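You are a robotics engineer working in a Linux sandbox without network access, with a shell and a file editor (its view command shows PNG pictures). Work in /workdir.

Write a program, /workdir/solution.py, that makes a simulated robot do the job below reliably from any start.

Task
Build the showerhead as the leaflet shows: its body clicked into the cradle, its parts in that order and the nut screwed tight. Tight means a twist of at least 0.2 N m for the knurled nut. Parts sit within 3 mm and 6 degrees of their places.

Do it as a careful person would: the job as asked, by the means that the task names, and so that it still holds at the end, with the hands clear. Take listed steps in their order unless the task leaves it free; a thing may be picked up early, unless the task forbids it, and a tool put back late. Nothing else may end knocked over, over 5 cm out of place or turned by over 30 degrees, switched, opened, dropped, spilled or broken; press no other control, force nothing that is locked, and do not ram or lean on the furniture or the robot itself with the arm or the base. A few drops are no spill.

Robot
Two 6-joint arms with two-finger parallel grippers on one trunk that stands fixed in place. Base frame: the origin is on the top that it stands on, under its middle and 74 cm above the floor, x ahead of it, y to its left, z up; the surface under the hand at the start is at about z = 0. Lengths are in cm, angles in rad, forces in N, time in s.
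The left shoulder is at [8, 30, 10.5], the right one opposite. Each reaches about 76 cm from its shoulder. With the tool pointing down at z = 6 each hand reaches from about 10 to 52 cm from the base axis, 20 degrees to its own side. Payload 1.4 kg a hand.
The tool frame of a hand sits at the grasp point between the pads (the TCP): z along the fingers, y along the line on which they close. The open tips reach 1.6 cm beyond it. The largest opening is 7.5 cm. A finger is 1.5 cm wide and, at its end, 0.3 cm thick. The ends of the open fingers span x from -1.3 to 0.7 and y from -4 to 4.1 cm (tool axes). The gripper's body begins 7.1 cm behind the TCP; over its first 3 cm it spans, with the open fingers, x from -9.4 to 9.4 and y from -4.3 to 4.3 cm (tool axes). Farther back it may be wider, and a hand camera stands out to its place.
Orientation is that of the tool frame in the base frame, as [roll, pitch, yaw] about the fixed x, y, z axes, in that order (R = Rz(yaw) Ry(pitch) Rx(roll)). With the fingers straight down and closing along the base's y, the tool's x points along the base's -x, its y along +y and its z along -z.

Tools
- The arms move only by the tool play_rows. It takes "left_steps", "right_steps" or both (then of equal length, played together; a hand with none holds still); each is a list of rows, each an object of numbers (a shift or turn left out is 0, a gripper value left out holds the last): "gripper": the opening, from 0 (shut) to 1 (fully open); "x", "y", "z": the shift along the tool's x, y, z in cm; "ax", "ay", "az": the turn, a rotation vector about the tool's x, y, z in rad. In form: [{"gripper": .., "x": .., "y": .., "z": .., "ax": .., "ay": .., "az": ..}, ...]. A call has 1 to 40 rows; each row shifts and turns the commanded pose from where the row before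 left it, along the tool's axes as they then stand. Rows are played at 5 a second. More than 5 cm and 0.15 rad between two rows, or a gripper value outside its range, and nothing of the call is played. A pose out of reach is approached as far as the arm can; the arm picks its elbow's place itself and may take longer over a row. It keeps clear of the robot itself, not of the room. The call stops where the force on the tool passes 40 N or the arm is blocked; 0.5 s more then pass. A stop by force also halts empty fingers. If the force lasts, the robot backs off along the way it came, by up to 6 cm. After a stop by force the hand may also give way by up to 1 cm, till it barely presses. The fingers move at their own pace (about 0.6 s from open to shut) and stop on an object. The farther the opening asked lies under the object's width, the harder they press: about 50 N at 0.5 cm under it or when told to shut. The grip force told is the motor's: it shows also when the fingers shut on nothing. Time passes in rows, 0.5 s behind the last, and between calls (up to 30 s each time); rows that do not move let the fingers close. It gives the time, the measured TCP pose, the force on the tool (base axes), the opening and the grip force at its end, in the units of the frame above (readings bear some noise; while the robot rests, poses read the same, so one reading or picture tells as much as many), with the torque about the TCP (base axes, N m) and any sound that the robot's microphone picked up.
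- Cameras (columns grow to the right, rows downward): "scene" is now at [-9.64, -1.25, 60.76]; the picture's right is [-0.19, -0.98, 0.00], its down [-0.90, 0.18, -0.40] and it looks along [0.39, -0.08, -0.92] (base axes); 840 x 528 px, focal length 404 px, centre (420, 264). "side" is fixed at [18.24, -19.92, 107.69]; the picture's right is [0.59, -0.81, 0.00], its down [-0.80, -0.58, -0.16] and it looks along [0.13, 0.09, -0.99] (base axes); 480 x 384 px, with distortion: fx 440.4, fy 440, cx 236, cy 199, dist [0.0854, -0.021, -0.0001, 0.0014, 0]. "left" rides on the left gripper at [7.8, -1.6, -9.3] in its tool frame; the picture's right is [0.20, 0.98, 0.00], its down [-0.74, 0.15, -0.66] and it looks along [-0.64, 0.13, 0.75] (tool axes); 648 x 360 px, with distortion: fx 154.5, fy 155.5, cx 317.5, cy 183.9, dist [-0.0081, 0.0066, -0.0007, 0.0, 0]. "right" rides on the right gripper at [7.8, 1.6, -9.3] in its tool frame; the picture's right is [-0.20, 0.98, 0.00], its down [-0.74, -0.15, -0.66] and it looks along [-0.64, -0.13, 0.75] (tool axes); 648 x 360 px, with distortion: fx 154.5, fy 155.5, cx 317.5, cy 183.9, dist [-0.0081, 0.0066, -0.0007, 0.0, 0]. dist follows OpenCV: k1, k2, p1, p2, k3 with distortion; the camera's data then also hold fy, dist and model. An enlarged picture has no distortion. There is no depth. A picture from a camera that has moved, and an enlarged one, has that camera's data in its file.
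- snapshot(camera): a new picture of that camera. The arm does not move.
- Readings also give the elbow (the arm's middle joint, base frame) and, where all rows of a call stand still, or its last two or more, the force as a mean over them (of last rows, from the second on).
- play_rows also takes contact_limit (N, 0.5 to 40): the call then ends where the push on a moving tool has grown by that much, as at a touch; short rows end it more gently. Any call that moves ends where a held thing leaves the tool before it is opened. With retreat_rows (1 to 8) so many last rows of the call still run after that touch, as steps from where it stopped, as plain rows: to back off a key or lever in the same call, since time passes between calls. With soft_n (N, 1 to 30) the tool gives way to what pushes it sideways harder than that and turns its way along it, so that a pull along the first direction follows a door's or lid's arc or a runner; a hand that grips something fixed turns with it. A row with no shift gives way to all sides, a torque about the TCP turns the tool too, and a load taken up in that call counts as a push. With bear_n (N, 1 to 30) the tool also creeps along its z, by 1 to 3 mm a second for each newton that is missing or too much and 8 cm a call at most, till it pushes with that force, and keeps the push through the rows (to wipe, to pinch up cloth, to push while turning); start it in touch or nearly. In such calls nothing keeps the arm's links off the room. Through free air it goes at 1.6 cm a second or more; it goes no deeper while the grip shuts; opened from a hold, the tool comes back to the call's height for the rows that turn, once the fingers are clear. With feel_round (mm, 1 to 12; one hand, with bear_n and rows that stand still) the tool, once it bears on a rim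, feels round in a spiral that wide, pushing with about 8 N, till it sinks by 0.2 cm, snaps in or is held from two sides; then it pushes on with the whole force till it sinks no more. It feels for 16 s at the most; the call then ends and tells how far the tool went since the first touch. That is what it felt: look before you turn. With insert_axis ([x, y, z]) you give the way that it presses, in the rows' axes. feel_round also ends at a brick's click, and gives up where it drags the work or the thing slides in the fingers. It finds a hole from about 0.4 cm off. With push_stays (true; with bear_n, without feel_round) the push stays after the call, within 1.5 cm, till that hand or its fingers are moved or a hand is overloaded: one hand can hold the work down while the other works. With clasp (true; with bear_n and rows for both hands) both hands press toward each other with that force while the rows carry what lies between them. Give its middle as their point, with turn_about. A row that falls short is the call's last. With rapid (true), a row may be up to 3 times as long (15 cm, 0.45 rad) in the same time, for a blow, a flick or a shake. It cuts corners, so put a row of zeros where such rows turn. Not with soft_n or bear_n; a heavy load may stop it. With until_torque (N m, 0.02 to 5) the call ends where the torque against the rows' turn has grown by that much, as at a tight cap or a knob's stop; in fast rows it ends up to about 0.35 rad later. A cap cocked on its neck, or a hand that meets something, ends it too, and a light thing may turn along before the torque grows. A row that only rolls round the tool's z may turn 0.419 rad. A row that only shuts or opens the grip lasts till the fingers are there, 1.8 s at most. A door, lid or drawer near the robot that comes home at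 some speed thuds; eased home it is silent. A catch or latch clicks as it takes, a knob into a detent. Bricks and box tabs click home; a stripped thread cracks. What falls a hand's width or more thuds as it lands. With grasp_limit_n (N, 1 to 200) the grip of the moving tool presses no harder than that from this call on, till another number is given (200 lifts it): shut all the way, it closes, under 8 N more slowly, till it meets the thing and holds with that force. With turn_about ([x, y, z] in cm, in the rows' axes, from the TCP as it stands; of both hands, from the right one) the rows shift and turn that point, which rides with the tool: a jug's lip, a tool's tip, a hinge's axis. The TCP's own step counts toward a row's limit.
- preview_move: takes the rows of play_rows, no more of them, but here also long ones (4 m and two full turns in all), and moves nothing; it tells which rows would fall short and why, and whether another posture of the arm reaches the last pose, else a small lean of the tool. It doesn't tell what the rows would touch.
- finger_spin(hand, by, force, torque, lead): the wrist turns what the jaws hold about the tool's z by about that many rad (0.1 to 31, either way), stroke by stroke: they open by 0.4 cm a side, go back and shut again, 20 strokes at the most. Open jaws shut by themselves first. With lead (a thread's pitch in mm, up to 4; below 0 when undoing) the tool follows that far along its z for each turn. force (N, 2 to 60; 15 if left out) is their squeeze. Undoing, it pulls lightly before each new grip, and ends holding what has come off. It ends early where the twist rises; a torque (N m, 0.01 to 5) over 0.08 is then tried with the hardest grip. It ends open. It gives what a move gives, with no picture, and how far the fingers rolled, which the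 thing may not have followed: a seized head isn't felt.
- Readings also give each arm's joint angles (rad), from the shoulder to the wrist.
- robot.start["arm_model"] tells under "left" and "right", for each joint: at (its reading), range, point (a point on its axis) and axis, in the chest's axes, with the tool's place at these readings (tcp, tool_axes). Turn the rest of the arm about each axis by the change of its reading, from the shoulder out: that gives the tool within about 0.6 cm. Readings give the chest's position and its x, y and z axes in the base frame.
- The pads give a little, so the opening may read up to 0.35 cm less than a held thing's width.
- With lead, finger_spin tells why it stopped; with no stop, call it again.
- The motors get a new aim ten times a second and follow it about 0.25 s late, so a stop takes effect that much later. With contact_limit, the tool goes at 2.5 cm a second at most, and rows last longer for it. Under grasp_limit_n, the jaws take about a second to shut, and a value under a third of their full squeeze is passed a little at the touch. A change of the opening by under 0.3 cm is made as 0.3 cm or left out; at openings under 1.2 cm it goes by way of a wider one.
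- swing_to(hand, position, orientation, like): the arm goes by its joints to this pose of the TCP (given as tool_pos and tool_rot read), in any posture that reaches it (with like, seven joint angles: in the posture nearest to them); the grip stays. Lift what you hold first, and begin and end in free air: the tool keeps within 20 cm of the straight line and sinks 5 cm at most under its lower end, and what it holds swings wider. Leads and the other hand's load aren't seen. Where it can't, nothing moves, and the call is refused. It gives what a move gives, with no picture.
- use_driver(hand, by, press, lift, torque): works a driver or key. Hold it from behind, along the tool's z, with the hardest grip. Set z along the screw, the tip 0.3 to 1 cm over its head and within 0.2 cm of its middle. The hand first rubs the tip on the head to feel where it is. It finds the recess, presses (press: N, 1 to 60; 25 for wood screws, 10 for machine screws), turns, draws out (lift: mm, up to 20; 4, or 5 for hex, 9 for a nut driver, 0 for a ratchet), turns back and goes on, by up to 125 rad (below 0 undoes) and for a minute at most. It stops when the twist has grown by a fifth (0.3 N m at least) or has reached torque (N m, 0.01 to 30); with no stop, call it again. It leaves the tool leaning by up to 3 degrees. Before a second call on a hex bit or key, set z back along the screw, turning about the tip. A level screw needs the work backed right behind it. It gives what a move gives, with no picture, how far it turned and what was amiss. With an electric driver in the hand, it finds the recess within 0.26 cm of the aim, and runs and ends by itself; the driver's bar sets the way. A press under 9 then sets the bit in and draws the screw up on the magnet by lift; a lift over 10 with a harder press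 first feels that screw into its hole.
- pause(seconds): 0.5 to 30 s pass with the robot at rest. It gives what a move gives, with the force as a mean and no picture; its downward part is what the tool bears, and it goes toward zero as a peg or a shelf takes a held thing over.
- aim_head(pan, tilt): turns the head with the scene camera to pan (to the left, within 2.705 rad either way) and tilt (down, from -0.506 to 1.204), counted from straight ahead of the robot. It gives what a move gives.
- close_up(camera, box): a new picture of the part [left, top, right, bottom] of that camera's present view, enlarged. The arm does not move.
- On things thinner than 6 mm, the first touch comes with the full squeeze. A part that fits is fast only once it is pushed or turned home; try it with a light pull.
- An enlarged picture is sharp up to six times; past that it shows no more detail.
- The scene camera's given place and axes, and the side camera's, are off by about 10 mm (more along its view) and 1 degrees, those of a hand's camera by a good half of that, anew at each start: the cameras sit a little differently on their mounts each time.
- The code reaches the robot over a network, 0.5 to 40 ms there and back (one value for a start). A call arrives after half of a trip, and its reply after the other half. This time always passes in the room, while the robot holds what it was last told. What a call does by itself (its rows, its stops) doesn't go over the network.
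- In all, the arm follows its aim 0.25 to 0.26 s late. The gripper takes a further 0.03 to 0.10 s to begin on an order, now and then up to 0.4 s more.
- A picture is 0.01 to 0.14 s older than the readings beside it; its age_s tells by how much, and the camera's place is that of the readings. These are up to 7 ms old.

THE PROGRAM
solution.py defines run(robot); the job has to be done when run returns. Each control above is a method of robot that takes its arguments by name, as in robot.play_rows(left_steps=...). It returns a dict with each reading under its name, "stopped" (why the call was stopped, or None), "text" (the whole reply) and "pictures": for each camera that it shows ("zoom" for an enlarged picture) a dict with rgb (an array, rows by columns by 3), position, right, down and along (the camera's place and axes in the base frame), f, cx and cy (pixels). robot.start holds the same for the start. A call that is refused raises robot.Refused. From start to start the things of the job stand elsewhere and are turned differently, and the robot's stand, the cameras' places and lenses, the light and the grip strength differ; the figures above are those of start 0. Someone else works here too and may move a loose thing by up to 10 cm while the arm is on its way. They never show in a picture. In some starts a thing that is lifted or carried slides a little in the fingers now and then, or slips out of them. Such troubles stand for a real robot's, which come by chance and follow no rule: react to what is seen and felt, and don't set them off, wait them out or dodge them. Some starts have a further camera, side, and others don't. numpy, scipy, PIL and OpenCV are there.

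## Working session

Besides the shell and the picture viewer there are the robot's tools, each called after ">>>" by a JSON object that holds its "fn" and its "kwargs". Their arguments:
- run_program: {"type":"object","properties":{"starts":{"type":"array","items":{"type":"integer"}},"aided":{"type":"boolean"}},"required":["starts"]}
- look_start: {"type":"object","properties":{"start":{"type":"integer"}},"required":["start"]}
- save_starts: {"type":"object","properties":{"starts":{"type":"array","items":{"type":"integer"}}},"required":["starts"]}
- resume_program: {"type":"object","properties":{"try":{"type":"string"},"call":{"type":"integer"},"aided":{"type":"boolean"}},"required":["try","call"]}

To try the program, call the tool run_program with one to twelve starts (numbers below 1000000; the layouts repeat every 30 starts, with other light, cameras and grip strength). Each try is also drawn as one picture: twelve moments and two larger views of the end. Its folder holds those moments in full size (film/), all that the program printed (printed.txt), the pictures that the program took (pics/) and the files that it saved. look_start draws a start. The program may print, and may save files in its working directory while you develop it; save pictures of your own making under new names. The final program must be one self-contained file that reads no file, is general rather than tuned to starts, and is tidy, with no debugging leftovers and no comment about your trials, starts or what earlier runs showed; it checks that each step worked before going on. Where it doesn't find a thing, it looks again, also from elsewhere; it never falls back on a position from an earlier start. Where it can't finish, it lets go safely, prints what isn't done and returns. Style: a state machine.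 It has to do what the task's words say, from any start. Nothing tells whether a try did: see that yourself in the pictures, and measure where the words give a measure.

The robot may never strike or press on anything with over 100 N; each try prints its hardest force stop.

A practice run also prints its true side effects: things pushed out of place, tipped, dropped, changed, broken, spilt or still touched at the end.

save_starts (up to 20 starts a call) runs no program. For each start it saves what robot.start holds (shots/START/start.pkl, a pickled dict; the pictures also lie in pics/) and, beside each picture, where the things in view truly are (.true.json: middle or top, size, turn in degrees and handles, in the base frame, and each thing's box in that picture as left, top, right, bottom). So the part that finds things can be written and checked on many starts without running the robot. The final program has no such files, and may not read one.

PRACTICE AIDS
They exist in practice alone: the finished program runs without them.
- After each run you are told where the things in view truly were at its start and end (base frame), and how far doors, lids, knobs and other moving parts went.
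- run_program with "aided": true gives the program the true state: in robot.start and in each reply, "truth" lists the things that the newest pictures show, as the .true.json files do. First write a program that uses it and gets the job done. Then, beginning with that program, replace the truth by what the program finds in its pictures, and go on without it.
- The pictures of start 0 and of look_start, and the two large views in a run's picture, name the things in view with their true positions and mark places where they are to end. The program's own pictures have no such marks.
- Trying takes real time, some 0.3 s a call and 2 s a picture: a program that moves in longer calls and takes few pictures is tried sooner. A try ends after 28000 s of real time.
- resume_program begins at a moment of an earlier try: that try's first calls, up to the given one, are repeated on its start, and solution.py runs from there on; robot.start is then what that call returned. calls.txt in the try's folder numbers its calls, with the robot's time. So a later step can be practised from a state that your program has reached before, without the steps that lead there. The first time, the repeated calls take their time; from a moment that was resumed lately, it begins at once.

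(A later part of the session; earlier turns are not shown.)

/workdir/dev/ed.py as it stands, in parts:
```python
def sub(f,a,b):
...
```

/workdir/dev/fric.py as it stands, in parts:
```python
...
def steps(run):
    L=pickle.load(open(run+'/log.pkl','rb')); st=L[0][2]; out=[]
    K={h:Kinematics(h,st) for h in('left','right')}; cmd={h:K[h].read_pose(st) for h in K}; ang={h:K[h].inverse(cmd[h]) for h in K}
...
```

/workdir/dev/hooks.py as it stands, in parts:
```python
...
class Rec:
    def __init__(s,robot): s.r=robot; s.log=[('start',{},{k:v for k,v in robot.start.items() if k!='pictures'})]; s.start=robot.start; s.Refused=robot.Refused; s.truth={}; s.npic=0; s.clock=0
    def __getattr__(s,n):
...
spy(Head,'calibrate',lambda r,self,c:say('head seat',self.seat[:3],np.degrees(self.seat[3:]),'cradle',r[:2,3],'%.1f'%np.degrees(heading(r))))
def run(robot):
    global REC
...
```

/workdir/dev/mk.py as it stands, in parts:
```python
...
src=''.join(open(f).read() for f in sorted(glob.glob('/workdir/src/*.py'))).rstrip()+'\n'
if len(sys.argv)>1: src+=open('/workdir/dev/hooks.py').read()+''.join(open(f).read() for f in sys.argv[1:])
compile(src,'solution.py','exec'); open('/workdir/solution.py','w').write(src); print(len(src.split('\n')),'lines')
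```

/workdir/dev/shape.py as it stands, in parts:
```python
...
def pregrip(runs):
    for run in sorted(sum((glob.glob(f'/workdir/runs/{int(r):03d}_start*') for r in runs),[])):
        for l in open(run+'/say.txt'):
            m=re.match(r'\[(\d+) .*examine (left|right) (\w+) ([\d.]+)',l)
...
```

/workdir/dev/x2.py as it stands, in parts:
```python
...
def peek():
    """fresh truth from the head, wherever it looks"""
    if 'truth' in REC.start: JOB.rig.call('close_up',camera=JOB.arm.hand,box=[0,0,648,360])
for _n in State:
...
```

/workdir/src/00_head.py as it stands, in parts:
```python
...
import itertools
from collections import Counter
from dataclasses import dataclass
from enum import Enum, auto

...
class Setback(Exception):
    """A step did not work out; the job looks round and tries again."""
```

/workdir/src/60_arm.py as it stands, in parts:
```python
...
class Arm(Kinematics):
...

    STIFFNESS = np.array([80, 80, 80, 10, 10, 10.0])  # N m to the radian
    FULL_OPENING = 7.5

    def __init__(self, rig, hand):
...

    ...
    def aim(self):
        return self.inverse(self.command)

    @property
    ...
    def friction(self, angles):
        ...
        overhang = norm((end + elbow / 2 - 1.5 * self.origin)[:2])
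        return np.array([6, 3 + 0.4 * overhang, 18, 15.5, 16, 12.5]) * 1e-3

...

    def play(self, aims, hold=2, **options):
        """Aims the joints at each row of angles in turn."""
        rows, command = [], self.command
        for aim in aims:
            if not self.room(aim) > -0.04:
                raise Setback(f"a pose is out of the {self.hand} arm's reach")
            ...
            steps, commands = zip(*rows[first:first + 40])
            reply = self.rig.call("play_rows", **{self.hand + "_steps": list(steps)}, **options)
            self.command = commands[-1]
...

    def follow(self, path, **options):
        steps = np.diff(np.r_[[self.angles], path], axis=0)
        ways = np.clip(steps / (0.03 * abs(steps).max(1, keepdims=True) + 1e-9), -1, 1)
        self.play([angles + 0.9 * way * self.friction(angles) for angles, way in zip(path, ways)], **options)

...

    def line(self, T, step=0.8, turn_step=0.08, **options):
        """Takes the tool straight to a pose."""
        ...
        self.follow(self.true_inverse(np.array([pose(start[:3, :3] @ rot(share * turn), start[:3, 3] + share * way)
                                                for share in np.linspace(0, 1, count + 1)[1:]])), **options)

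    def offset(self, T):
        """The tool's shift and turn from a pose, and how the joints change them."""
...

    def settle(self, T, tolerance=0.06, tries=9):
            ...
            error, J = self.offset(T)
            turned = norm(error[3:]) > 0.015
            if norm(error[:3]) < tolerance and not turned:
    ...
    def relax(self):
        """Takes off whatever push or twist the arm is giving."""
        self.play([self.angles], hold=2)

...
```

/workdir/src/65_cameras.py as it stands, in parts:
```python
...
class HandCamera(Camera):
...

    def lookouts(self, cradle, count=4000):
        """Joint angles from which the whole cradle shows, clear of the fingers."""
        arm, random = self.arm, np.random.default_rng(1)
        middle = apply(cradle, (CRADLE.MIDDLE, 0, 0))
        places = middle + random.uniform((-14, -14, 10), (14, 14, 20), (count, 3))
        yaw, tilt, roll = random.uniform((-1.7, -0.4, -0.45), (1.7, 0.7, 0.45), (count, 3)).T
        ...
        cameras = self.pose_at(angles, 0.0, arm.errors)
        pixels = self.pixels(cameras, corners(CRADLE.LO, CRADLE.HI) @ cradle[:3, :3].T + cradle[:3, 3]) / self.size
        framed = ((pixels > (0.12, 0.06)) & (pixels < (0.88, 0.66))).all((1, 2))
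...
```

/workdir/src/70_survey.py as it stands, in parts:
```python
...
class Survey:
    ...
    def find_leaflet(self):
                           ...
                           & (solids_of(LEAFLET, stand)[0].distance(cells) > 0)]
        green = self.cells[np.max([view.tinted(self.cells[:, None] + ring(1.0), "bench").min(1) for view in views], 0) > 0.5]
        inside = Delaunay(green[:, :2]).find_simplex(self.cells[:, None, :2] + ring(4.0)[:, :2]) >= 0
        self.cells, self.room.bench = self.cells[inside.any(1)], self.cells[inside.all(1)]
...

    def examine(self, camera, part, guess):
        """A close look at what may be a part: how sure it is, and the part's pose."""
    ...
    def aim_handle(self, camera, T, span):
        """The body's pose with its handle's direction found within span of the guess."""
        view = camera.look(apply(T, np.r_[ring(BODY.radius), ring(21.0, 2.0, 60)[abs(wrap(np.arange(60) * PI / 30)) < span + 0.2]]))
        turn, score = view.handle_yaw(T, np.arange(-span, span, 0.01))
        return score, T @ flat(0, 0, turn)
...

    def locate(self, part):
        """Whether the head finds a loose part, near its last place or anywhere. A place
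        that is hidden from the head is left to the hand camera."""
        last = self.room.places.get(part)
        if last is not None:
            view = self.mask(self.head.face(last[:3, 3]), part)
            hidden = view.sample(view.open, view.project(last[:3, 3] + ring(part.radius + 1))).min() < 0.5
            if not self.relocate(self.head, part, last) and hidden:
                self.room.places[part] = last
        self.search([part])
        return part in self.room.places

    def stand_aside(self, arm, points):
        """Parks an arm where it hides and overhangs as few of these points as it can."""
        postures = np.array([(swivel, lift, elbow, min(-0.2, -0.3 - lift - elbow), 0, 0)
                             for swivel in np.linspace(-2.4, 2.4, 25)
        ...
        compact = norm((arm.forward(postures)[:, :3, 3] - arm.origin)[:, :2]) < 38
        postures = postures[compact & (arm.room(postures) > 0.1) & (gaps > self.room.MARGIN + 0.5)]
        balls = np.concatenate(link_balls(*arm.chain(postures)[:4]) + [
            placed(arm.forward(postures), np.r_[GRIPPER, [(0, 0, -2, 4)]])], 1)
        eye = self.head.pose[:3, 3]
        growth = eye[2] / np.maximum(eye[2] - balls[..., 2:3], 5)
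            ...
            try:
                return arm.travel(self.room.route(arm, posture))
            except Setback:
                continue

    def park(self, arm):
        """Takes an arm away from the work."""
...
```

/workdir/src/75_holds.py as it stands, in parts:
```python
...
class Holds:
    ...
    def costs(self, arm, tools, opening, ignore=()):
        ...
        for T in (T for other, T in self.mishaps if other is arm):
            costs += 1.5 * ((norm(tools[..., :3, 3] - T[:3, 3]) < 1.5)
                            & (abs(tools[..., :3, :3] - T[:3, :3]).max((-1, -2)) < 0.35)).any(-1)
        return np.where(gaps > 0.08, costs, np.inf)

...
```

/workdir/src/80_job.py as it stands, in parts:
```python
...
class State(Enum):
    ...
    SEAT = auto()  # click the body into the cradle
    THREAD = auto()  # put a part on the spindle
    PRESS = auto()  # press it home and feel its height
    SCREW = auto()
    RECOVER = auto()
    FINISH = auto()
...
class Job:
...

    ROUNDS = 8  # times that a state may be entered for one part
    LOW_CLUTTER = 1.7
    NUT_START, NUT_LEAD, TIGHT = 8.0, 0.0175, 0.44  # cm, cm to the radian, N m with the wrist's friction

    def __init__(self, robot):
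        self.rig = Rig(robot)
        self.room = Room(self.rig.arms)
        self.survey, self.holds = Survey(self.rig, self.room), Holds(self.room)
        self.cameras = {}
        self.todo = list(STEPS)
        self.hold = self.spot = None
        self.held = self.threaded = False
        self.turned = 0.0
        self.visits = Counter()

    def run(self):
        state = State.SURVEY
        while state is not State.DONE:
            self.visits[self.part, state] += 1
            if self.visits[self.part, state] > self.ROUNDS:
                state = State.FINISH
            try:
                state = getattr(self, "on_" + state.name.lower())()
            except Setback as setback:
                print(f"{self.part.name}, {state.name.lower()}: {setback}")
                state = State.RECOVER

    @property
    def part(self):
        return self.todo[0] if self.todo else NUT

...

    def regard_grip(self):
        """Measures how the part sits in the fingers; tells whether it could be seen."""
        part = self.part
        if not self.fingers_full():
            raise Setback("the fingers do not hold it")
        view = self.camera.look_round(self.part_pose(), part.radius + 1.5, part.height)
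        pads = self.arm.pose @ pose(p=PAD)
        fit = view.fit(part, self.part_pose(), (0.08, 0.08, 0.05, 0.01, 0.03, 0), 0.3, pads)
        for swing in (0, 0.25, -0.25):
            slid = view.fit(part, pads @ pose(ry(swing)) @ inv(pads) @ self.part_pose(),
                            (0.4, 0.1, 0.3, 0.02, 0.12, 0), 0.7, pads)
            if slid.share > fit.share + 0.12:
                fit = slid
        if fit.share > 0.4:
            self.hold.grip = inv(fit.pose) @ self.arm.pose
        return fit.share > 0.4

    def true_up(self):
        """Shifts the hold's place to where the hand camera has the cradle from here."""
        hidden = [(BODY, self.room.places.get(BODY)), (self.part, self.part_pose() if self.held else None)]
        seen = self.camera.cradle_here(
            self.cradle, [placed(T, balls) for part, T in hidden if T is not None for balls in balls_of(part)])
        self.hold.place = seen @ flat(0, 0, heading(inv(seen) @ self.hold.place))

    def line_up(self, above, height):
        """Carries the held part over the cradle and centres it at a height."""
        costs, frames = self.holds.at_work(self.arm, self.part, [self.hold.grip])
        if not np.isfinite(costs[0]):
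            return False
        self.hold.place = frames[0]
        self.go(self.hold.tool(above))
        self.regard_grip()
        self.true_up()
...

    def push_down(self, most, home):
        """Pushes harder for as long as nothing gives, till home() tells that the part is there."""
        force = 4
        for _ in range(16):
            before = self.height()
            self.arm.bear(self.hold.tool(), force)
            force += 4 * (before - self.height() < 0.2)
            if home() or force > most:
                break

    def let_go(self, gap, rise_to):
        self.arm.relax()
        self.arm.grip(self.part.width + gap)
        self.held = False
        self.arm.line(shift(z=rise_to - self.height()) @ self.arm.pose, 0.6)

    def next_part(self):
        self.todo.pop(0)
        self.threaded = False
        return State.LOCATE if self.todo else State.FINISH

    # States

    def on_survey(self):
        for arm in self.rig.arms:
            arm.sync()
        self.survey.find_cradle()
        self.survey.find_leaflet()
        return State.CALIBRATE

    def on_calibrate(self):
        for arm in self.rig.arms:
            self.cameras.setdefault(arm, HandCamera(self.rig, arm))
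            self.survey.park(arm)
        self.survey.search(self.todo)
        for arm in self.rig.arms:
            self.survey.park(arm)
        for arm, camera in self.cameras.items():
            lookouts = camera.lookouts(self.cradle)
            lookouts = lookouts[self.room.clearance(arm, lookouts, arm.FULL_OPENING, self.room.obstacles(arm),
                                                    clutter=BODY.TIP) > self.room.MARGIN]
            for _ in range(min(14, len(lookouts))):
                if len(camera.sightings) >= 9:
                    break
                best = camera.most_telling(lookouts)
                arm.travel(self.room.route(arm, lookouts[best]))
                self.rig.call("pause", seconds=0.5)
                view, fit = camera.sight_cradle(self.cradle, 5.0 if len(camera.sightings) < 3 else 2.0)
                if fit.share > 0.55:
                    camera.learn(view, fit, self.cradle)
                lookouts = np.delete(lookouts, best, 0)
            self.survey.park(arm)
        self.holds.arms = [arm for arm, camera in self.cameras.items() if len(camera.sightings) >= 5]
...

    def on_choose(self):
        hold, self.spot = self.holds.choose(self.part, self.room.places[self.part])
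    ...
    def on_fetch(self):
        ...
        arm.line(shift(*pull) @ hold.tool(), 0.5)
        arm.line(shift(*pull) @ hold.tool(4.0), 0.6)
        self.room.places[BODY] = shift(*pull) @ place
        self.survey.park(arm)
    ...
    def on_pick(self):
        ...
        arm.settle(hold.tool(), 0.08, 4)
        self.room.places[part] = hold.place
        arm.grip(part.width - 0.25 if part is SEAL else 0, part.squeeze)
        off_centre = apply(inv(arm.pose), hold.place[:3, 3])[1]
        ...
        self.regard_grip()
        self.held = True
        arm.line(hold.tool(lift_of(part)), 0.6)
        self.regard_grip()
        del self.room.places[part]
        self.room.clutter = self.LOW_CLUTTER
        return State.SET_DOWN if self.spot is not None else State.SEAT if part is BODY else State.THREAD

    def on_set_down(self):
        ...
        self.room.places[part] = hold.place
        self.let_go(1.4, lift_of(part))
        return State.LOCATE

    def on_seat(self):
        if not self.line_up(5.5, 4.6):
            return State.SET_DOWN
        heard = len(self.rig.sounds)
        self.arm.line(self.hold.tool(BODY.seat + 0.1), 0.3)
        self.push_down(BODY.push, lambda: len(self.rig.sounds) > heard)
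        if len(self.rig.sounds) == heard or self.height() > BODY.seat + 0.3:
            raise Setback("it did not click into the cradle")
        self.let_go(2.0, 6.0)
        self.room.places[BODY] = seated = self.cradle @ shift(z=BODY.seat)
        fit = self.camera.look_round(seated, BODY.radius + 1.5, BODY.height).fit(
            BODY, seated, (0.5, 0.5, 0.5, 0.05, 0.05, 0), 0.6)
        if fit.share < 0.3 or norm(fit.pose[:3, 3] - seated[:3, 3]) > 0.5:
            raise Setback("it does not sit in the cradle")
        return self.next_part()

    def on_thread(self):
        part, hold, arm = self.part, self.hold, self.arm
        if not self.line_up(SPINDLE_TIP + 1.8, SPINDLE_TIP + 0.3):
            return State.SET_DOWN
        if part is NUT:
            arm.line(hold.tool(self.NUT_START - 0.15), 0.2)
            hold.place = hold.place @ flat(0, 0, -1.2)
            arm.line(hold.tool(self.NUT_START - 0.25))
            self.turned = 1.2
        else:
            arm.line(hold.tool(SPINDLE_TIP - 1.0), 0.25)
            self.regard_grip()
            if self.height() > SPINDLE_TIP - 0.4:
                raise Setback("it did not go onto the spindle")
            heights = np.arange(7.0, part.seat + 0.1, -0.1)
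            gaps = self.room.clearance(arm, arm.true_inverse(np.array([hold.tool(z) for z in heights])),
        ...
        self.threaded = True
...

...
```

```bash
cd /workdir; cp -r src /tmp/src_before; python - <<'E'
import sys; sys.path.insert(0,'dev')
from ed import sub
# ---- arm
sub('60','''    FULL_OPENING = 7.5
''','''    DROOP = np.array([0, 0.003, 0.003, 0, 0, 0])  # how far the joints rest past their aim
    FULL_OPENING = 7.5
''')
sub('60',"        return self.inverse(self.command)\n","        return self.inverse(self.command) + self.DROOP\n")
sub('60',"np.array([6, 3 + 0.4 * overhang, 18, 15.5, 16, 12.5])","np.array([6, 6 + 0.4 * overhang, 16, 14.5, 15, 12.5])")
sub('60',"        for aim in aims:\n","        for aim in np.asarray(aims) - self.DROOP:\n")
sub('60',"turned = norm(error[3:]) > 0.015","turned = norm(error[3:]) > 0.022")
sub('60','''    def offset(self, T):''','''    def rise(self, by):
        """Lifts the tool straight up. It leans only as far as the joints' ends make it."""
        start, across = self.pose, rz(self.angles[0])[:, 1]
        leans = np.array([rot(angle * across) @ start[:3, :3] for angle in sorted(np.linspace(-1, 1, 101), key=abs)])
        path = []
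        for z in np.linspace(0, max(by, 0), 1 + int(np.ceil(max(by, 0) / 0.6)))[1:]:
            options = self.true_inverse(pose(leans, start[:3, 3] + z * UP))
            path += list(options[self.room(options) > min(0.03, self.room(self.angles))][:1])
        if path:
            self.follow(np.array(path))

    def offset(self, T):''')
s=open('src/60_arm.py').read()
s=s.replace("def play(self, aims, hold=2, **options):","def play(self, aims, hold=2):").replace('list(steps)}, **options)','list(steps)})').replace("def follow(self, path, **options):","def follow(self, path, hold=2):").replace("zip(path, ways)], **options)","zip(path, ways)], hold)").replace("turn_step=0.08, **options):","turn_step=0.08):").replace("[1:]])), **options)","[1:]])))")
s=s.replace('''    def follow(self, path, hold=2):
''','''    def follow(self, path, hold=2):
        """Takes the joints along a path, aiming ahead of it by their friction."""
''').replace("self.play([self.angles], hold=2)","self.play([self.angles])")
open('src/60_arm.py','w').write(s)
# ---- cameras
sub('65','''    def lookouts(self, cradle, count=4000):
        """Joint angles from which the whole cradle shows, clear of the fingers."""
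        arm, random = self.arm, np.random.default_rng(1)
        middle = apply(cradle, (CRADLE.MIDDLE, 0, 0))
''','''    def lookouts(self, points, count=4000):
        """Joint angles from which all these points show, clear of the fingers."""
        arm, random, middle = self.arm, np.random.default_rng(1), points.mean(0)
''')
sub('65',"self.pixels(cameras, corners(CRADLE.LO, CRADLE.HI) @ cradle[:3, :3].T + cradle[:3, 3]) / self.size","self.pixels(cameras, points) / self.size")
# ---- survey
sub('70','''    def examine(self, camera, part, guess):''','''    def lookouts(self, camera, points):
        """Postures with room to spare from which a hand camera sees these points."""
        arm, angles = camera.arm, camera.lookouts(points)
        if not len(angles):
            return angles
        gaps = self.room.clearance(arm, angles, arm.FULL_OPENING, self.room.obstacles(arm), clutter=BODY.TIP)
        return angles[gaps > self.room.MARGIN]

    def reach(self, arm, angles):
        """Whether the arm got to a posture."""
        try:
            arm.travel(self.room.route(arm, angles))
        except Setback:
            return False
        return True

    def calibrate(self, camera):
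        """Whether an arm's errors could be learnt from its camera's views of the cradle."""
        cradle, misses = self.room.places[CRADLE], 0
        lookouts = self.lookouts(camera, apply(cradle, corners(CRADLE.LO, CRADLE.HI)))
        while len(lookouts) and len(camera.sightings) < 9 and misses < 7:
            best = camera.most_telling(lookouts)
            if self.reach(camera.arm, lookouts[best]):
                self.rig.call("pause", seconds=0.5)
                view, fit = camera.sight_cradle(cradle, 5.0 if len(camera.sightings) < 3 else 2.0)
                if fit.share > 0.55:
                    camera.learn(view, fit, cradle)
                else:
                    misses += 1
            else:
                misses += 2
            lookouts = np.delete(lookouts, best, 0)
        self.park(camera.arm)
        return len(camera.sightings) >= 5

    def examine(self, camera, part, guess):''')
sub('70','''        view = camera.look(apply(T, np.r_[ring(BODY.radius), ring(21.0, 2.0, 60)[abs(wrap(np.arange(60) * PI / 30)) < span + 0.2]]))
''','''        ends = ring(21.0, 2.0, 60)[abs(wrap(np.arange(60) * PI / 30)) < span + 0.2]
        view = camera.look(apply(T, np.r_[ring(BODY.radius), ends]))
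''')
sub('70','''        green = self.cells[np.max([view.tinted(self.cells[:, None] + ring(1.0), "bench").min(1) for view in views], 0) > 0.5]
        inside = Delaunay(green[:, :2]).find_simplex''','''        green = np.max([view.tinted(self.cells[:, None] + ring(1.0), "bench").min(1) for view in views], 0) > 0.5
        inside = Delaunay(self.cells[green, :2]).find_simplex''')
sub('70','''    def locate(self, part):
        """Whether the head finds a loose part, near its last place or anywhere. A place
        that is hidden from the head is left to the hand camera."""
''','''    def peer(self, camera, part, near):
        """Looks for a part with a hand camera, first where the head could not see."""
        hidden = cdist(self.cells, np.r_[self.unseen, [near]]).min(1) < 3
        cells = self.cells[(norm(self.cells - near) * np.where(hidden, 0.3, 1)).argsort()]
        for _ in range(12):
            if part in self.room.places or not len(cells):
                break
            lookouts = self.lookouts(camera, cells[0] + ring(8.0))
            if len(lookouts) and self.reach(camera.arm, lookouts[norm((lookouts - camera.arm.angles) * LEVERS).argmin()]):
                self.scan(camera, [part], cells[0], 12.0)
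            cells = cells[norm(cells - cells[0]) > 11]
        self.park(camera.arm)

    def locate(self, part, hand_cameras):
        """Whether a loose part is found, near its last place or anywhere. If the last place
        is hidden from the head, it is kept for the hand camera to check."""
''')
sub('70','''        self.search([part])
        return part in self.room.places
''','''        self.search([part])
        for camera in hand_cameras:
            if part not in self.room.places:
                self.peer(camera, part, (self.room.places[CRADLE] if last is None else last)[:3, 3])
        return part in self.room.places
''')
sub('70',"view.project(last[:3, 3] + ring(part.radius + 1))).min() < 0.5","view.project(apply(last, around))).min() < 0.5")
sub('70',"            hidden = view.sample(","            around = np.r_[ring(part.radius + 1), ring(part.radius + 1, part.height)]\n            hidden = view.sample(")
sub('70','''            try:
                return arm.travel(self.room.route(arm, posture))
            except Setback:
                continue
''','''            if self.reach(arm, posture):
                break
''')
sub('70',"        postures = postures[compact & (arm.room(postures) > 0.1) & (gaps > self.room.MARGIN + 0.5)]\n","        postures = postures[compact & (arm.room(postures) > 0.1) & (gaps > self.room.MARGIN + 0.5)]\n        if not len(postures) or not len(points):\n            return\n")
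sub('75','''            costs += 1.5 * ((norm(tools[..., :3, 3] - T[:3, 3]) < 1.5)
                            & (abs(tools[..., :3, :3] - T[:3, :3]).max((-1, -2)) < 0.35)).any(-1)
''','''            costs += 0.2 + 1.5 * ((norm(tools[..., :3, 3] - T[:3, 3]) < 1.5)
                                  & (abs(tools[..., :3, :3] - T[:3, :3]).max((-1, -2)) < 0.35)).any(-1)
''')
sub('00',"from collections import Counter\n","from collections import Counter\nfrom contextlib import suppress\n")

# ---- job
s=open('src/80_job.py').read()
def between(a,b,new):
    global s
    i=s.index(a); j=s.index(b,i); s=s[:i]+new+s[j:]
def rep(a,b):
    global s
    assert s.count(a)==1,a; s=s.replace(a,b)
rep('''    THREAD = auto()  # put a part on the spindle
''','''    THREAD = auto()  # put a part on the spindle
''')
rep('''    SCREW = auto()
''','''    START_NUT = auto()  # get the nut's thread to catch
    SCREW = auto()
''')
between('    ROUNDS = 8','    @property\n    def part(self)','''    ROUNDS = 8  # times that a state may be entered for one part
    LOW_CLUTTER = 1.7  # the tallest of the loose parts but the body
    HARDEST_PUSH = 32  # N
    NUT_START, NUT_LEAD, FIRST_TURN = 8.0, 0.0175, 1.2  # height of its foot, cm to the radian, rad
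    TIGHT = 0.32  # N m beyond the twist that the free nut and the wrist's friction take

    def __init__(self, robot):
        self.rig = Rig(robot)
        self.room = Room(self.rig.arms)
        self.survey, self.holds = Survey(self.rig, self.room), Holds(self.room)
        self.cameras = {}
        self.todo = list(STEPS)
        self.hold = self.spot = self.first_look = None
        self.held = self.threaded = False
        self.turned = 0.0
        self.visits = Counter()

    def run(self):
        state = State.SURVEY
        while state is not State.DONE:
            self.visits[self.part, state] += 1
            if self.visits[self.part, state] > self.ROUNDS:
                state = State.FINISH
            try:
                state = getattr(self, "on_" + state.name.lower())()
            except FAULTS as fault:
                print(f"{self.part.name}, {state.name.lower()}: {fault}")
                state = State.RECOVER

''')
between('    def regard_grip(self):','    def true_up(self):','''    def regard_grip(self):
        """Checks that the part is in the fingers and measures how it sits there."""
        part = self.part
        if not self.fingers_full():
            raise Setback("the fingers do not hold it")
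        view = self.camera.look_round(self.part_pose(), part.radius + 1.5, part.height)
        (self.regard_small if part in (SEAL, NUT) else self.regard_large)(view, self.arm.pose @ pose(p=PAD))
        return view

    def regard_large(self, view, pads):
        """A large outline tells the whole pose, even after a slide or a swing about the pads."""
        fit = view.fit(self.part, self.part_pose(), (0.08, 0.08, 0.05, 0.01, 0.03, 0), 0.3, pads)
        for swing in (0, 0.25, -0.25):
            slid = view.fit(self.part, pads @ pose(ry(swing)) @ inv(pads) @ self.part_pose(),
                            (0.4, 0.1, 0.3, 0.02, 0.12, 0), 0.7, pads)
            if slid.share > fit.share + 0.12:
                fit = slid
        if fit.share > 0.4:
            self.hold.grip = inv(fit.pose) @ self.arm.pose

    def regard_small(self, view, pads):
        """A small, half hidden outline tells only the shift between the pads, and whether it has slid."""
        fit = view.fit(self.part, self.part_pose(), (0.25, 0.1, 0, 0, 0, 0), 0.45, pads)
        along, across, _ = (fit.pose - self.part_pose())[:3, 3] @ pads[:3, :3]
        if self.first_look is None and fit.share > 0.45:
            self.first_look = along
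        if self.first_look is not None:
            if fit.share < 0.25 or abs(along - self.first_look) > 0.25:
                raise Setback("it has slid in the fingers")
            self.hold.grip = self.hold.grip @ shift(y=-across)

''')
between('    def push_down(self, most, home):','    # States','''    def push_down(self, most, home):
        """Pushes harder for as long as nothing gives, till home(height) tells that the part is
        there. Gives the last height, less what the push bends the arm."""
        force = 4
        for _ in range(20):
            before = self.height()
            self.arm.bear(self.hold.tool(), force)
            height = self.height() + 0.009 * (force - 4)
            force += 4 * (before - self.height() < 0.2)
            if home(height) or force > most:
                break
        return height

    def let_go(self, gap, rise_to):
        self.arm.relax()
        self.arm.grip(self.part.width + gap)
        self.held = False
        self.arm.rise(rise_to - self.height())

    def reach_over(self, hold, doing, opening, height):
        """Brings an empty hand over the spindle."""
        self.take_up(hold, doing)
        self.arm.grip(opening)
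        self.go(hold.tool(height))
        self.true_up()

    def spindle_shows_through(self, view):
        """Whether the spindle's tip stands free in the seal, behind the seal's near wall."""
        seal = self.part_pose()[:3, 3]
        wall = seal + 0.85 * unit((view.camera[:3, 3] - seal) * (1, 1, 0)) + np.outer((0.25, 0.4, 0.55), UP)
        tip = apply(self.hold.place, ring(0.15, SPINDLE_TIP))
        return min(view.tinted(tip, "wood", 1).mean(), view.tinted(wall, "dark", 1).mean()) > 0.3

    def fitting(self):
        """The state that puts the held part in."""
        return {BODY: State.SEAT, NUT: State.START_NUT}.get(self.part, State.THREAD)

    def next_part(self):
        self.todo.pop(0)
        self.threaded = False
        self.holds.mishaps.clear()
        return State.LOCATE if self.todo else State.FINISH

''')
between('    def on_calibrate(self):','    def on_choose(self):','''    def on_calibrate(self):
        for arm in self.rig.arms:
            if arm not in self.cameras:
                self.cameras[arm] = HandCamera(self.rig, arm)
            self.survey.park(arm)
        self.survey.search(self.todo)
        for arm in self.rig.arms:
            self.survey.park(arm)
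        self.holds.arms = [arm for arm, camera in self.cameras.items() if self.survey.calibrate(camera)]
        if not self.holds.arms:
            raise Setback("no hand camera sees the cradle well")
        return State.LOCATE

    def on_locate(self):
        self.room.clutter = BODY.TIP if self.part is BODY else self.LOW_CLUTTER
        if self.survey.locate(self.part, [self.cameras[arm] for arm in self.holds.arms]):
            return State.CHOOSE
        if self.visits[self.part, State.THREAD] and not self.visits[self.part, State.PRESS]:
            return State.PRESS  # it may have slipped onto the spindle
        raise Setback("it is not in sight")

''')
rep('''        arm.line(shift(*pull) @ hold.tool(4.0), 0.6)
''','''        arm.rise(4.0)
''')
rep('''        self.room.places[part] = hold.place
        arm.grip(part.width - 0.25''','''        view = self.camera.look_round(hold.place, part.radius + 1.5, part.height)
        fit = view.fit(part, hold.place, (0.2, 0.2, 0.15, 0, 0, 0), 0.4)
        if fit.share > 0.55:
            hold.place = fit.pose
        self.room.places[part], self.first_look = hold.place, None
        arm.grip(part.width - 0.25''')
rep('''        self.held = True
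        arm.line(hold.tool(lift_of(part)), 0.6)
        self.regard_grip()
        del self.room.places[part]
        self.room.clutter = self.LOW_CLUTTER
        return State.SET_DOWN if self.spot is not None else State.SEAT if part is BODY else State.THREAD
''','''        self.held = True
        arm.line(hold.tool(lift_of(part)), 0.6)
        self.regard_grip()
        del self.room.places[part]
        self.room.clutter = self.LOW_CLUTTER
        return self.fitting() if self.spot is None else State.SET_DOWN
''')
rep('''        self.let_go(1.4, lift_of(part))
        return State.LOCATE
''','''        self.room.clutter = BODY.TIP if part is BODY else self.LOW_CLUTTER
        self.let_go(1.4, lift_of(part))
        return State.CHOOSE
''')
between('    def on_seat(self):','def run(robot):','''    def on_seat(self):
        if not self.line_up(5.5, 4.6):
            return State.SET_DOWN
        heard = len(self.rig.sounds)
        self.arm.line(self.hold.tool(BODY.seat + 0.1), 0.3)
        height = self.push_down(self.HARDEST_PUSH, lambda _: len(self.rig.sounds) > heard)
        if len(self.rig.sounds) == heard or height > BODY.seat + 0.4:
            raise Setback("it did not click into the cradle")
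        self.room.places[BODY] = self.cradle @ shift(z=BODY.seat)
        self.let_go(2.0, 6.0)
        return self.next_part()

    def on_thread(self):
        part, hold, arm = self.part, self.hold, self.arm
        if not self.line_up(SPINDLE_TIP + 1.8, SPINDLE_TIP + 0.45):
            return State.SET_DOWN
        arm.line(hold.tool(SPINDLE_TIP - 1.1), 0.25)
        view = self.regard_grip()
        if self.height() > SPINDLE_TIP - 0.4 or part is SEAL and not self.spindle_shows_through(view):
            raise Setback("it did not go onto the spindle")
        heights = np.arange(7.0, part.seat + 0.1, -0.1)
        gaps = self.room.clearance(arm, arm.true_inverse(np.array([hold.tool(z) for z in heights])),
                                   part.width + 0.6, self.room.obstacles(arm))
        self.threaded = True
        arm.line(hold.tool(heights[max(np.cumprod(gaps > 0.12).sum() - 1, 0)]), 0.4)
        self.let_go(1.2 if part is SEAL else 0.6, SPINDLE_TIP + 1.5)
        return State.PRESS

    def on_press(self):
        top = self.part.seat + self.part.height
        self.reach_over(self.holds.presser(self.part, self.arm), "press it", PRESS_OPENING, SPINDLE_TIP + 1.5)
        hold, arm = self.hold, self.arm
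        arm.settle(hold.tool(SPINDLE_TIP + 0.7), 0.1)
        for z in np.linspace(SPINDLE_TIP, top, 2 + int(SPINDLE_TIP - top))[1:]:
            arm.line(hold.tool(z), 0.4)
            if self.height() > z + 0.45:
                break
        felt = self.push_down(self.HARDEST_PUSH, lambda height: height < top + 0.1) - top
        arm.relax()
        arm.rise(SPINDLE_TIP + 1.5 - self.height())
        self.threaded = felt > -0.4
        if not self.threaded or felt > 0.3:
            raise Setback(f"its top is {felt:+.1f} cm off its place")
        return self.next_part()

    def on_start_nut(self):
        hold, arm, over = self.hold, self.arm, SPINDLE_TIP + 0.45
        if not self.line_up(SPINDLE_TIP + 1.8, over):
            return State.SET_DOWN
        centred = hold.place
        for offset in (0, 0.15, -0.15):
            if offset:
                hold.place = centred @ shift(x=offset)
                arm.line(hold.tool(over + 0.3))
                arm.settle(hold.tool(over))
            arm.line(hold.tool(self.NUT_START - 0.2), 0.2)
            hold.place = hold.place @ flat(0, 0, -self.FIRST_TURN)
            arm.line(hold.tool(self.NUT_START - 0.3))
            before = self.height()
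            arm.bear(hold.tool(), -5)
            if self.height() < before + 0.45:
                self.threaded, self.turned = True, self.FIRST_TURN
                self.let_go(1.2, SPINDLE_TIP + 1.5)
                return State.SCREW
        raise Setback("its thread does not catch")

    def on_screw(self):
        hold, stroke = self.holds.screwer()
        self.reach_over(hold, "turn the nut", NUT.width + 1.2, SPINDLE_TIP + 1.0)
        arm, start, twists = self.arm, hold.place, [0.1]
        thread = (self.NUT_START - NUT.seat) / self.NUT_LEAD
        while self.turned < 1.5 * thread:
            foot = max(NUT.seat, self.NUT_START - self.NUT_LEAD * self.turned)
            hold.place = start
            arm.line(hold.tool(foot), turn_step=0.13)
            arm.settle(hold.tool(foot), 0.1, 4)
            arm.grip(0, NUT.squeeze)
            self.threaded = self.fingers_full()
            if not self.threaded:
                raise Setback("it is not on the spindle")
            angle = twist = 0.0
            while angle < stroke - 0.05 and twist < self.TIGHT:
                step = min(stroke - angle, 1.0 if self.turned < 0.75 * thread else 0.2 if twist < 0.1 else 0.08)
                angle, self.turned = angle + step, self.turned + step
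                hold.place = start @ flat(0, 0, -angle)
                arm.line(hold.tool(foot - 0.05), turn_step=0.12)
                twist = arm.twist - max(np.median(twists), 0.1)
                twists.append(arm.twist)
            arm.relax()
            arm.grip(NUT.width + 1.2)
            if twist >= self.TIGHT:
                if self.turned < 0.7 * thread:
                    raise Setback("it binds before it is home")
                arm.rise(SPINDLE_TIP + 1.5 - self.height())
                return self.next_part()
        raise Setback("it does not come tight")

    def on_recover(self):
        """Frees the hand and finds out from where to go on."""
        if not len(self.room.bench):
            return State.SURVEY
        if not self.holds.arms:
            return State.CALIBRATE
        if not self.hold:
            return State.LOCATE
        arm = self.arm
        self.holds.mishaps += [(arm, arm.pose), (arm, self.hold.tool())]
        arm.relax()
        self.held = self.held and self.fingers_full() and not self.threaded
        if not self.held:
            arm.grip(arm.opening + 0.6)
        over_work = norm(arm.pose[:2, 3] - self.cradle[:2, 3]) < 7
        arm.rise((12.0 if over_work else 10.0 if self.part is BODY else 5.0) - arm.pose[2, 3])
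        if self.held:
            self.room.places.pop(self.part, None)
            again = self.part not in (SEAL, NUT) and self.visits[self.part, State.RECOVER] % 2
            return self.fitting() if again else State.SET_DOWN
        if self.threaded:
            return State.SCREW if self.part is NUT else State.PRESS
        self.survey.park(arm)
        return State.LOCATE

    def on_finish(self):
        """Puts down what is still held, takes the hands away and tells how far the job got."""
        if self.held:
            with suppress(*FAULTS):
                self.on_set_down()
        if self.held:
            with suppress(*FAULTS):
                self.hold.place = self.part_pose()
                self.push_down(4, lambda _: False)
                self.let_go(1.2, self.height() + 6.0)
        if len(self.room.bench):
            for arm in self.rig.arms:
                with suppress(*FAULTS):
                    self.survey.park(arm)
        print("not done: " + ", ".join(part.name for part in self.todo) if self.todo else "the showerhead is built")
        return State.DONE


''')
open('src/80_job.py','w').write(s)
sub('00','''    """A step did not work out; the job looks round and tries again."""
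''','''    """A step did not work out; the job looks round and tries again."""


FAULTS = Setback, ValueError, cv2.error  # the last two come of a view that leaves nothing to fit
''')
E
cat > dev/rs.py <<'E'
"""rs.py run start part: writes tmp/state.py with restore(robot) -> Job, as it was after that part"""
import sys,pickle,base64,re,zlib
run=f'/workdir/runs/{int(sys.argv[1]):03d}_start{sys.argv[2]}'; part=sys.argv[3]
st=pickle.load(open(f'{run}/state_{part}.pkl','rb')); start=pickle.load(open(f'/workdir/shots/{int(sys.argv[2])%30}/start.pkl','rb'))
start={k:v for k,v in start.items() if k!='truth'}|{k:v for k,v in pickle.load(open(run+'/log.pkl','rb'))[0][2].items() if k!='truth'}
import json,glob
for n,p in start['pictures'].items():
    p['rgb']=p['rgb'].shape
    f=glob.glob(f'{run}/pics/000_{n}.json')
    if f: p.update({k:v for k,v in json.load(open(f[0])).items() if k in p and k!='rgb'})
call=[l for l in open(run+'/say.txt') if f'DONE {part}' in l][0].split()[0][1:]
open('/workdir/tmp/state.py','w').write(f'''
def restore(robot):
    global JOB
    import base64,zlib
    st,start=pickle.loads(zlib.decompress(base64.b64decode({base64.b64encode(zlib.compress(pickle.dumps((st,start))))!r})))
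    for p in start['pictures'].values(): p['rgb']=np.zeros(p['rgb'],np.uint8)
    now=robot.pause(seconds=.5); robot.start=start|{{k:v for k,v in now.items() if k!='pictures'}}; robot.log[0]=('start',{{}},{{k:v for k,v in robot.start.items() if k!='pictures'}})
    J=JOB=Job(robot); TH={{t.name:t for t in STEPS+(CRADLE,LEAFLET)}}
    J.room.places={{TH[k]:v for k,v in st['places'].items()}}; J.room.walls=[Solid(*w) for w in st['walls']]; J.room.bench=st['bench']; J.survey.cells=st['cells']
    J.survey.head.seat=st['seat']; J.survey.head.gains=st['gains'][2]
    for i,a in enumerate(J.rig.arms):
        a.sync(); a.errors=st['errors'][i]; c=J.cameras[a]=HandCamera(J.rig,a); c.mount=st['mounts'][i]; c.gains=st['gains'][i]
    J.holds.arms=[a for a in J.rig.arms if abs(a.errors-a.PRIOR).max()>0]; J.todo=list(STEPS[STEPS.index(TH[{part!r}])+1:]); J.room.clutter=J.LOW_CLUTTER
    arm=min(J.rig.arms,key=lambda a:norm(a.pose[:3,3]-J.cradle[:3,3])); J.hold=Hold(0,arm,np.eye(4),arm.pose)
    return J
def drive(J,state,until=(State.DONE,)):
    while state not in until:
        J.visits[J.part,state]+=1
        if J.visits[J.part,state]>J.ROUNDS: state=State.FINISH
        try: state=getattr(J,'on_'+state.name.lower())()
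        except Setback as e: state=State.RECOVER
    return state
''')
print('try',run[9:],'call',call)
E
cat > dev/x3.py <<'E'
def go(robot):
    J=restore(robot); drive(J,State.LOCATE,(State.START_NUT,State.DONE))
    hold,arm,over=J.hold,J.arm,SPINDLE_TIP+.45
    J.line_up(SPINDLE_TIP+1.8,over); centred=hold.place
    def tell(t):
        peek(); n=REC.truth['nut']; say(t,'h %.2f'%J.height(),'xy',apply(inv(centred),J.part_pose()[:3,3])[:2],'true',n['centre'],n['foot_top_z'],n.get('tilt'),'plate',REC.truth['plate']['centre'],'w',arm.opening,'tw',arm.twist,J.rig.sounds[-1:])
    for offset in (.5,.35,.22,-.22,.0):
        hold.place=centred@shift(x=offset); arm.line(hold.tool(over+.3)); arm.settle(hold.tool(over)); tell('offset %.2f'%offset)
        arm.line(hold.tool(J.NUT_START-.2),.2); tell(' down')
        hold.place=hold.place@flat(0,0,-1.2); arm.line(hold.tool(J.NUT_START-.3)); tell(' turned')
        before=J.height(); arm.bear(hold.tool(),-5); tell(' pulled')
        if J.height()<before+.45:
            arm.relax(); hold.place=hold.place@flat(0,0,1.6); arm.line(hold.tool(J.NUT_START+.1)); arm.bear(hold.tool(),-5); tell(' undone')
            if J.height()<before+.45: break
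        try: J.regard_grip()
        except Setback as e: say(e)
E
python - <<'E'
import sys; sys.path.insert(0,'/workdir/dev')
from ed import sub
sub('dev/hooks.py',"    if 'truth' in REC.start: JOB","    if REC.truth: JOB")
E
python dev/rs.py 29 3 plate; grep -n "" runs/029_start3/calls.txt | sed -n '1,3p;565,572p' | cut -c1-140; ls runs/029_start3/pics | head -5; python dev/mk.py tmp/state.py dev/x3.py
```

```text
try runs/029_start3 call 566
1:1 0.8 s swing_to
2:2 1.5 s swing_to
3:3 2.7 s aim_head
565:565 697.6 s play_rows
566:566 697.6 s close_up
567:567 698.8 s aim_head
568:568 698.9 s close_up
569:569 698.9 s close_up
570:570 699.0 s close_up
571:571 704.1 s play_rows
572:572 705.4 s play_rows
000_left.json
000_left.png
000_right.json
000_right.png
000_scene.json
2139 linesTraceback (most recent call last):
  File "<stdin>", line 3, in <module>
  File "/workdir/dev/ed.py", line 4, in sub
    s=open(f).read(); assert s.count(a)==1,(f,a,s.count(a)); open(f,'w').write(s.replace(a,b))
                             ^^^^^^^^^^^^^
AssertionError: ('dev/hooks.py', "    if 'truth' in REC.start: JOB", 0)
```

```bash
cd /workdir; grep -n "def peek" -A3 dev/hooks.py; grep -c truth dev/hooks.py; grep -n "truth" solution.py | cut -c1-140 | tail -12
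```

```text
5
2055:    def __init__(s,robot): s.r=robot; s.log=[('start',{},{k:v for k,v in robot.start.items() if k!='pictures'})]; s.start=robot.start; 
2060:            for t in r.get('truth') or []: s.truth[t['name'].split()[-1]]=t
2067:    t=REC.truth.get(part.name)
2075:    return '%s err %s'%(T[:3,3],T[:3,3]-P[:3,3])+(' yaw %.1f'%np.degrees(wrap(heading(T)-heading(P))) if part is BODY else '')+(' tilt 
2082:    VIEWS.append(dict(call=len(REC.log)-1,cam=cam.name,camera=v.camera,gains=cam.gains,open=np.packbits(v.open>.5),shape=v.open.shape,t
2128:        peek(); n=REC.truth['nut']; say(t,'h %.2f'%J.height(),'xy',apply(inv(centred),J.part_pose()[:3,3])[:2],'true',n['centre'],n['fo
```

```bash
cd /workdir; sed -i "s/    if 'truth' in REC.start: JOB/    if REC.truth: JOB/" dev/x2.py; python dev/mk.py dev/x2.py tmp/state.py dev/x3.py; python -m pyflakes solution.py 2>/dev/null | head
```

```text
2184 lines
```

>>> {"fn": "resume_program", "kwargs": {"try": "runs/029_start3", "call": 566, "aided": true}}

```text
start 3: the program ran to its end; ended at 921 s after 168 calls; force stops 0; side effects: sh nut is still touched; picture: runs/030_start3/film.png
truly, at the start (base frame, cm): mesh strainer middle [20.0, 25.2, 0.4], turned 119.0 degrees; pleated filter middle [43.3, -13.3, 0.5], turned 13.0 degrees; bead cartridge middle [12.7, 2.9, 0.5], turned -149.0 degrees; spray rotor middle [38.7, 6.7, 0.4], turned -124.0 degrees; spindle seal middle [30.5, 6.3, 0.4], turned -78.0 degrees; spray plate middle [41.0, -23.6, 0.8], turned -175.0 degrees; showerhead body middle [22.8, -41.4, 3.5], turned 125.0 degrees; knurled nut middle [13.6, -22.3, 0.7], turned 50.0 degrees; showerhead leaflet middle [62.2, -21.8, 13.3], turned -89.0 degrees
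truly, at the end (base frame, cm): mesh strainer middle [26.0, -7.0, 2.3], turned 28.0 degrees; pleated filter middle [26.0, -7.0, 3.2], turned 35.0 degrees; bead cartridge middle [26.0, -7.0, 4.2], turned 177.0 degrees; spray rotor middle [26.0, -7.1, 5.1], turned -157.0 degrees; spindle seal middle [26.0, -7.0, 5.9], turned -90.0 degrees; spray plate middle [26.0, -7.1, 6.5], turned -141.0 degrees; showerhead body middle [26.0, -14.6, 4.7], turned -90.0 degrees; knurled nut middle [26.4, -7.1, 9.6], turned -124.0 degrees; showerhead leaflet middle [62.2, -21.8, 13.3], turned -89.0 degrees
```

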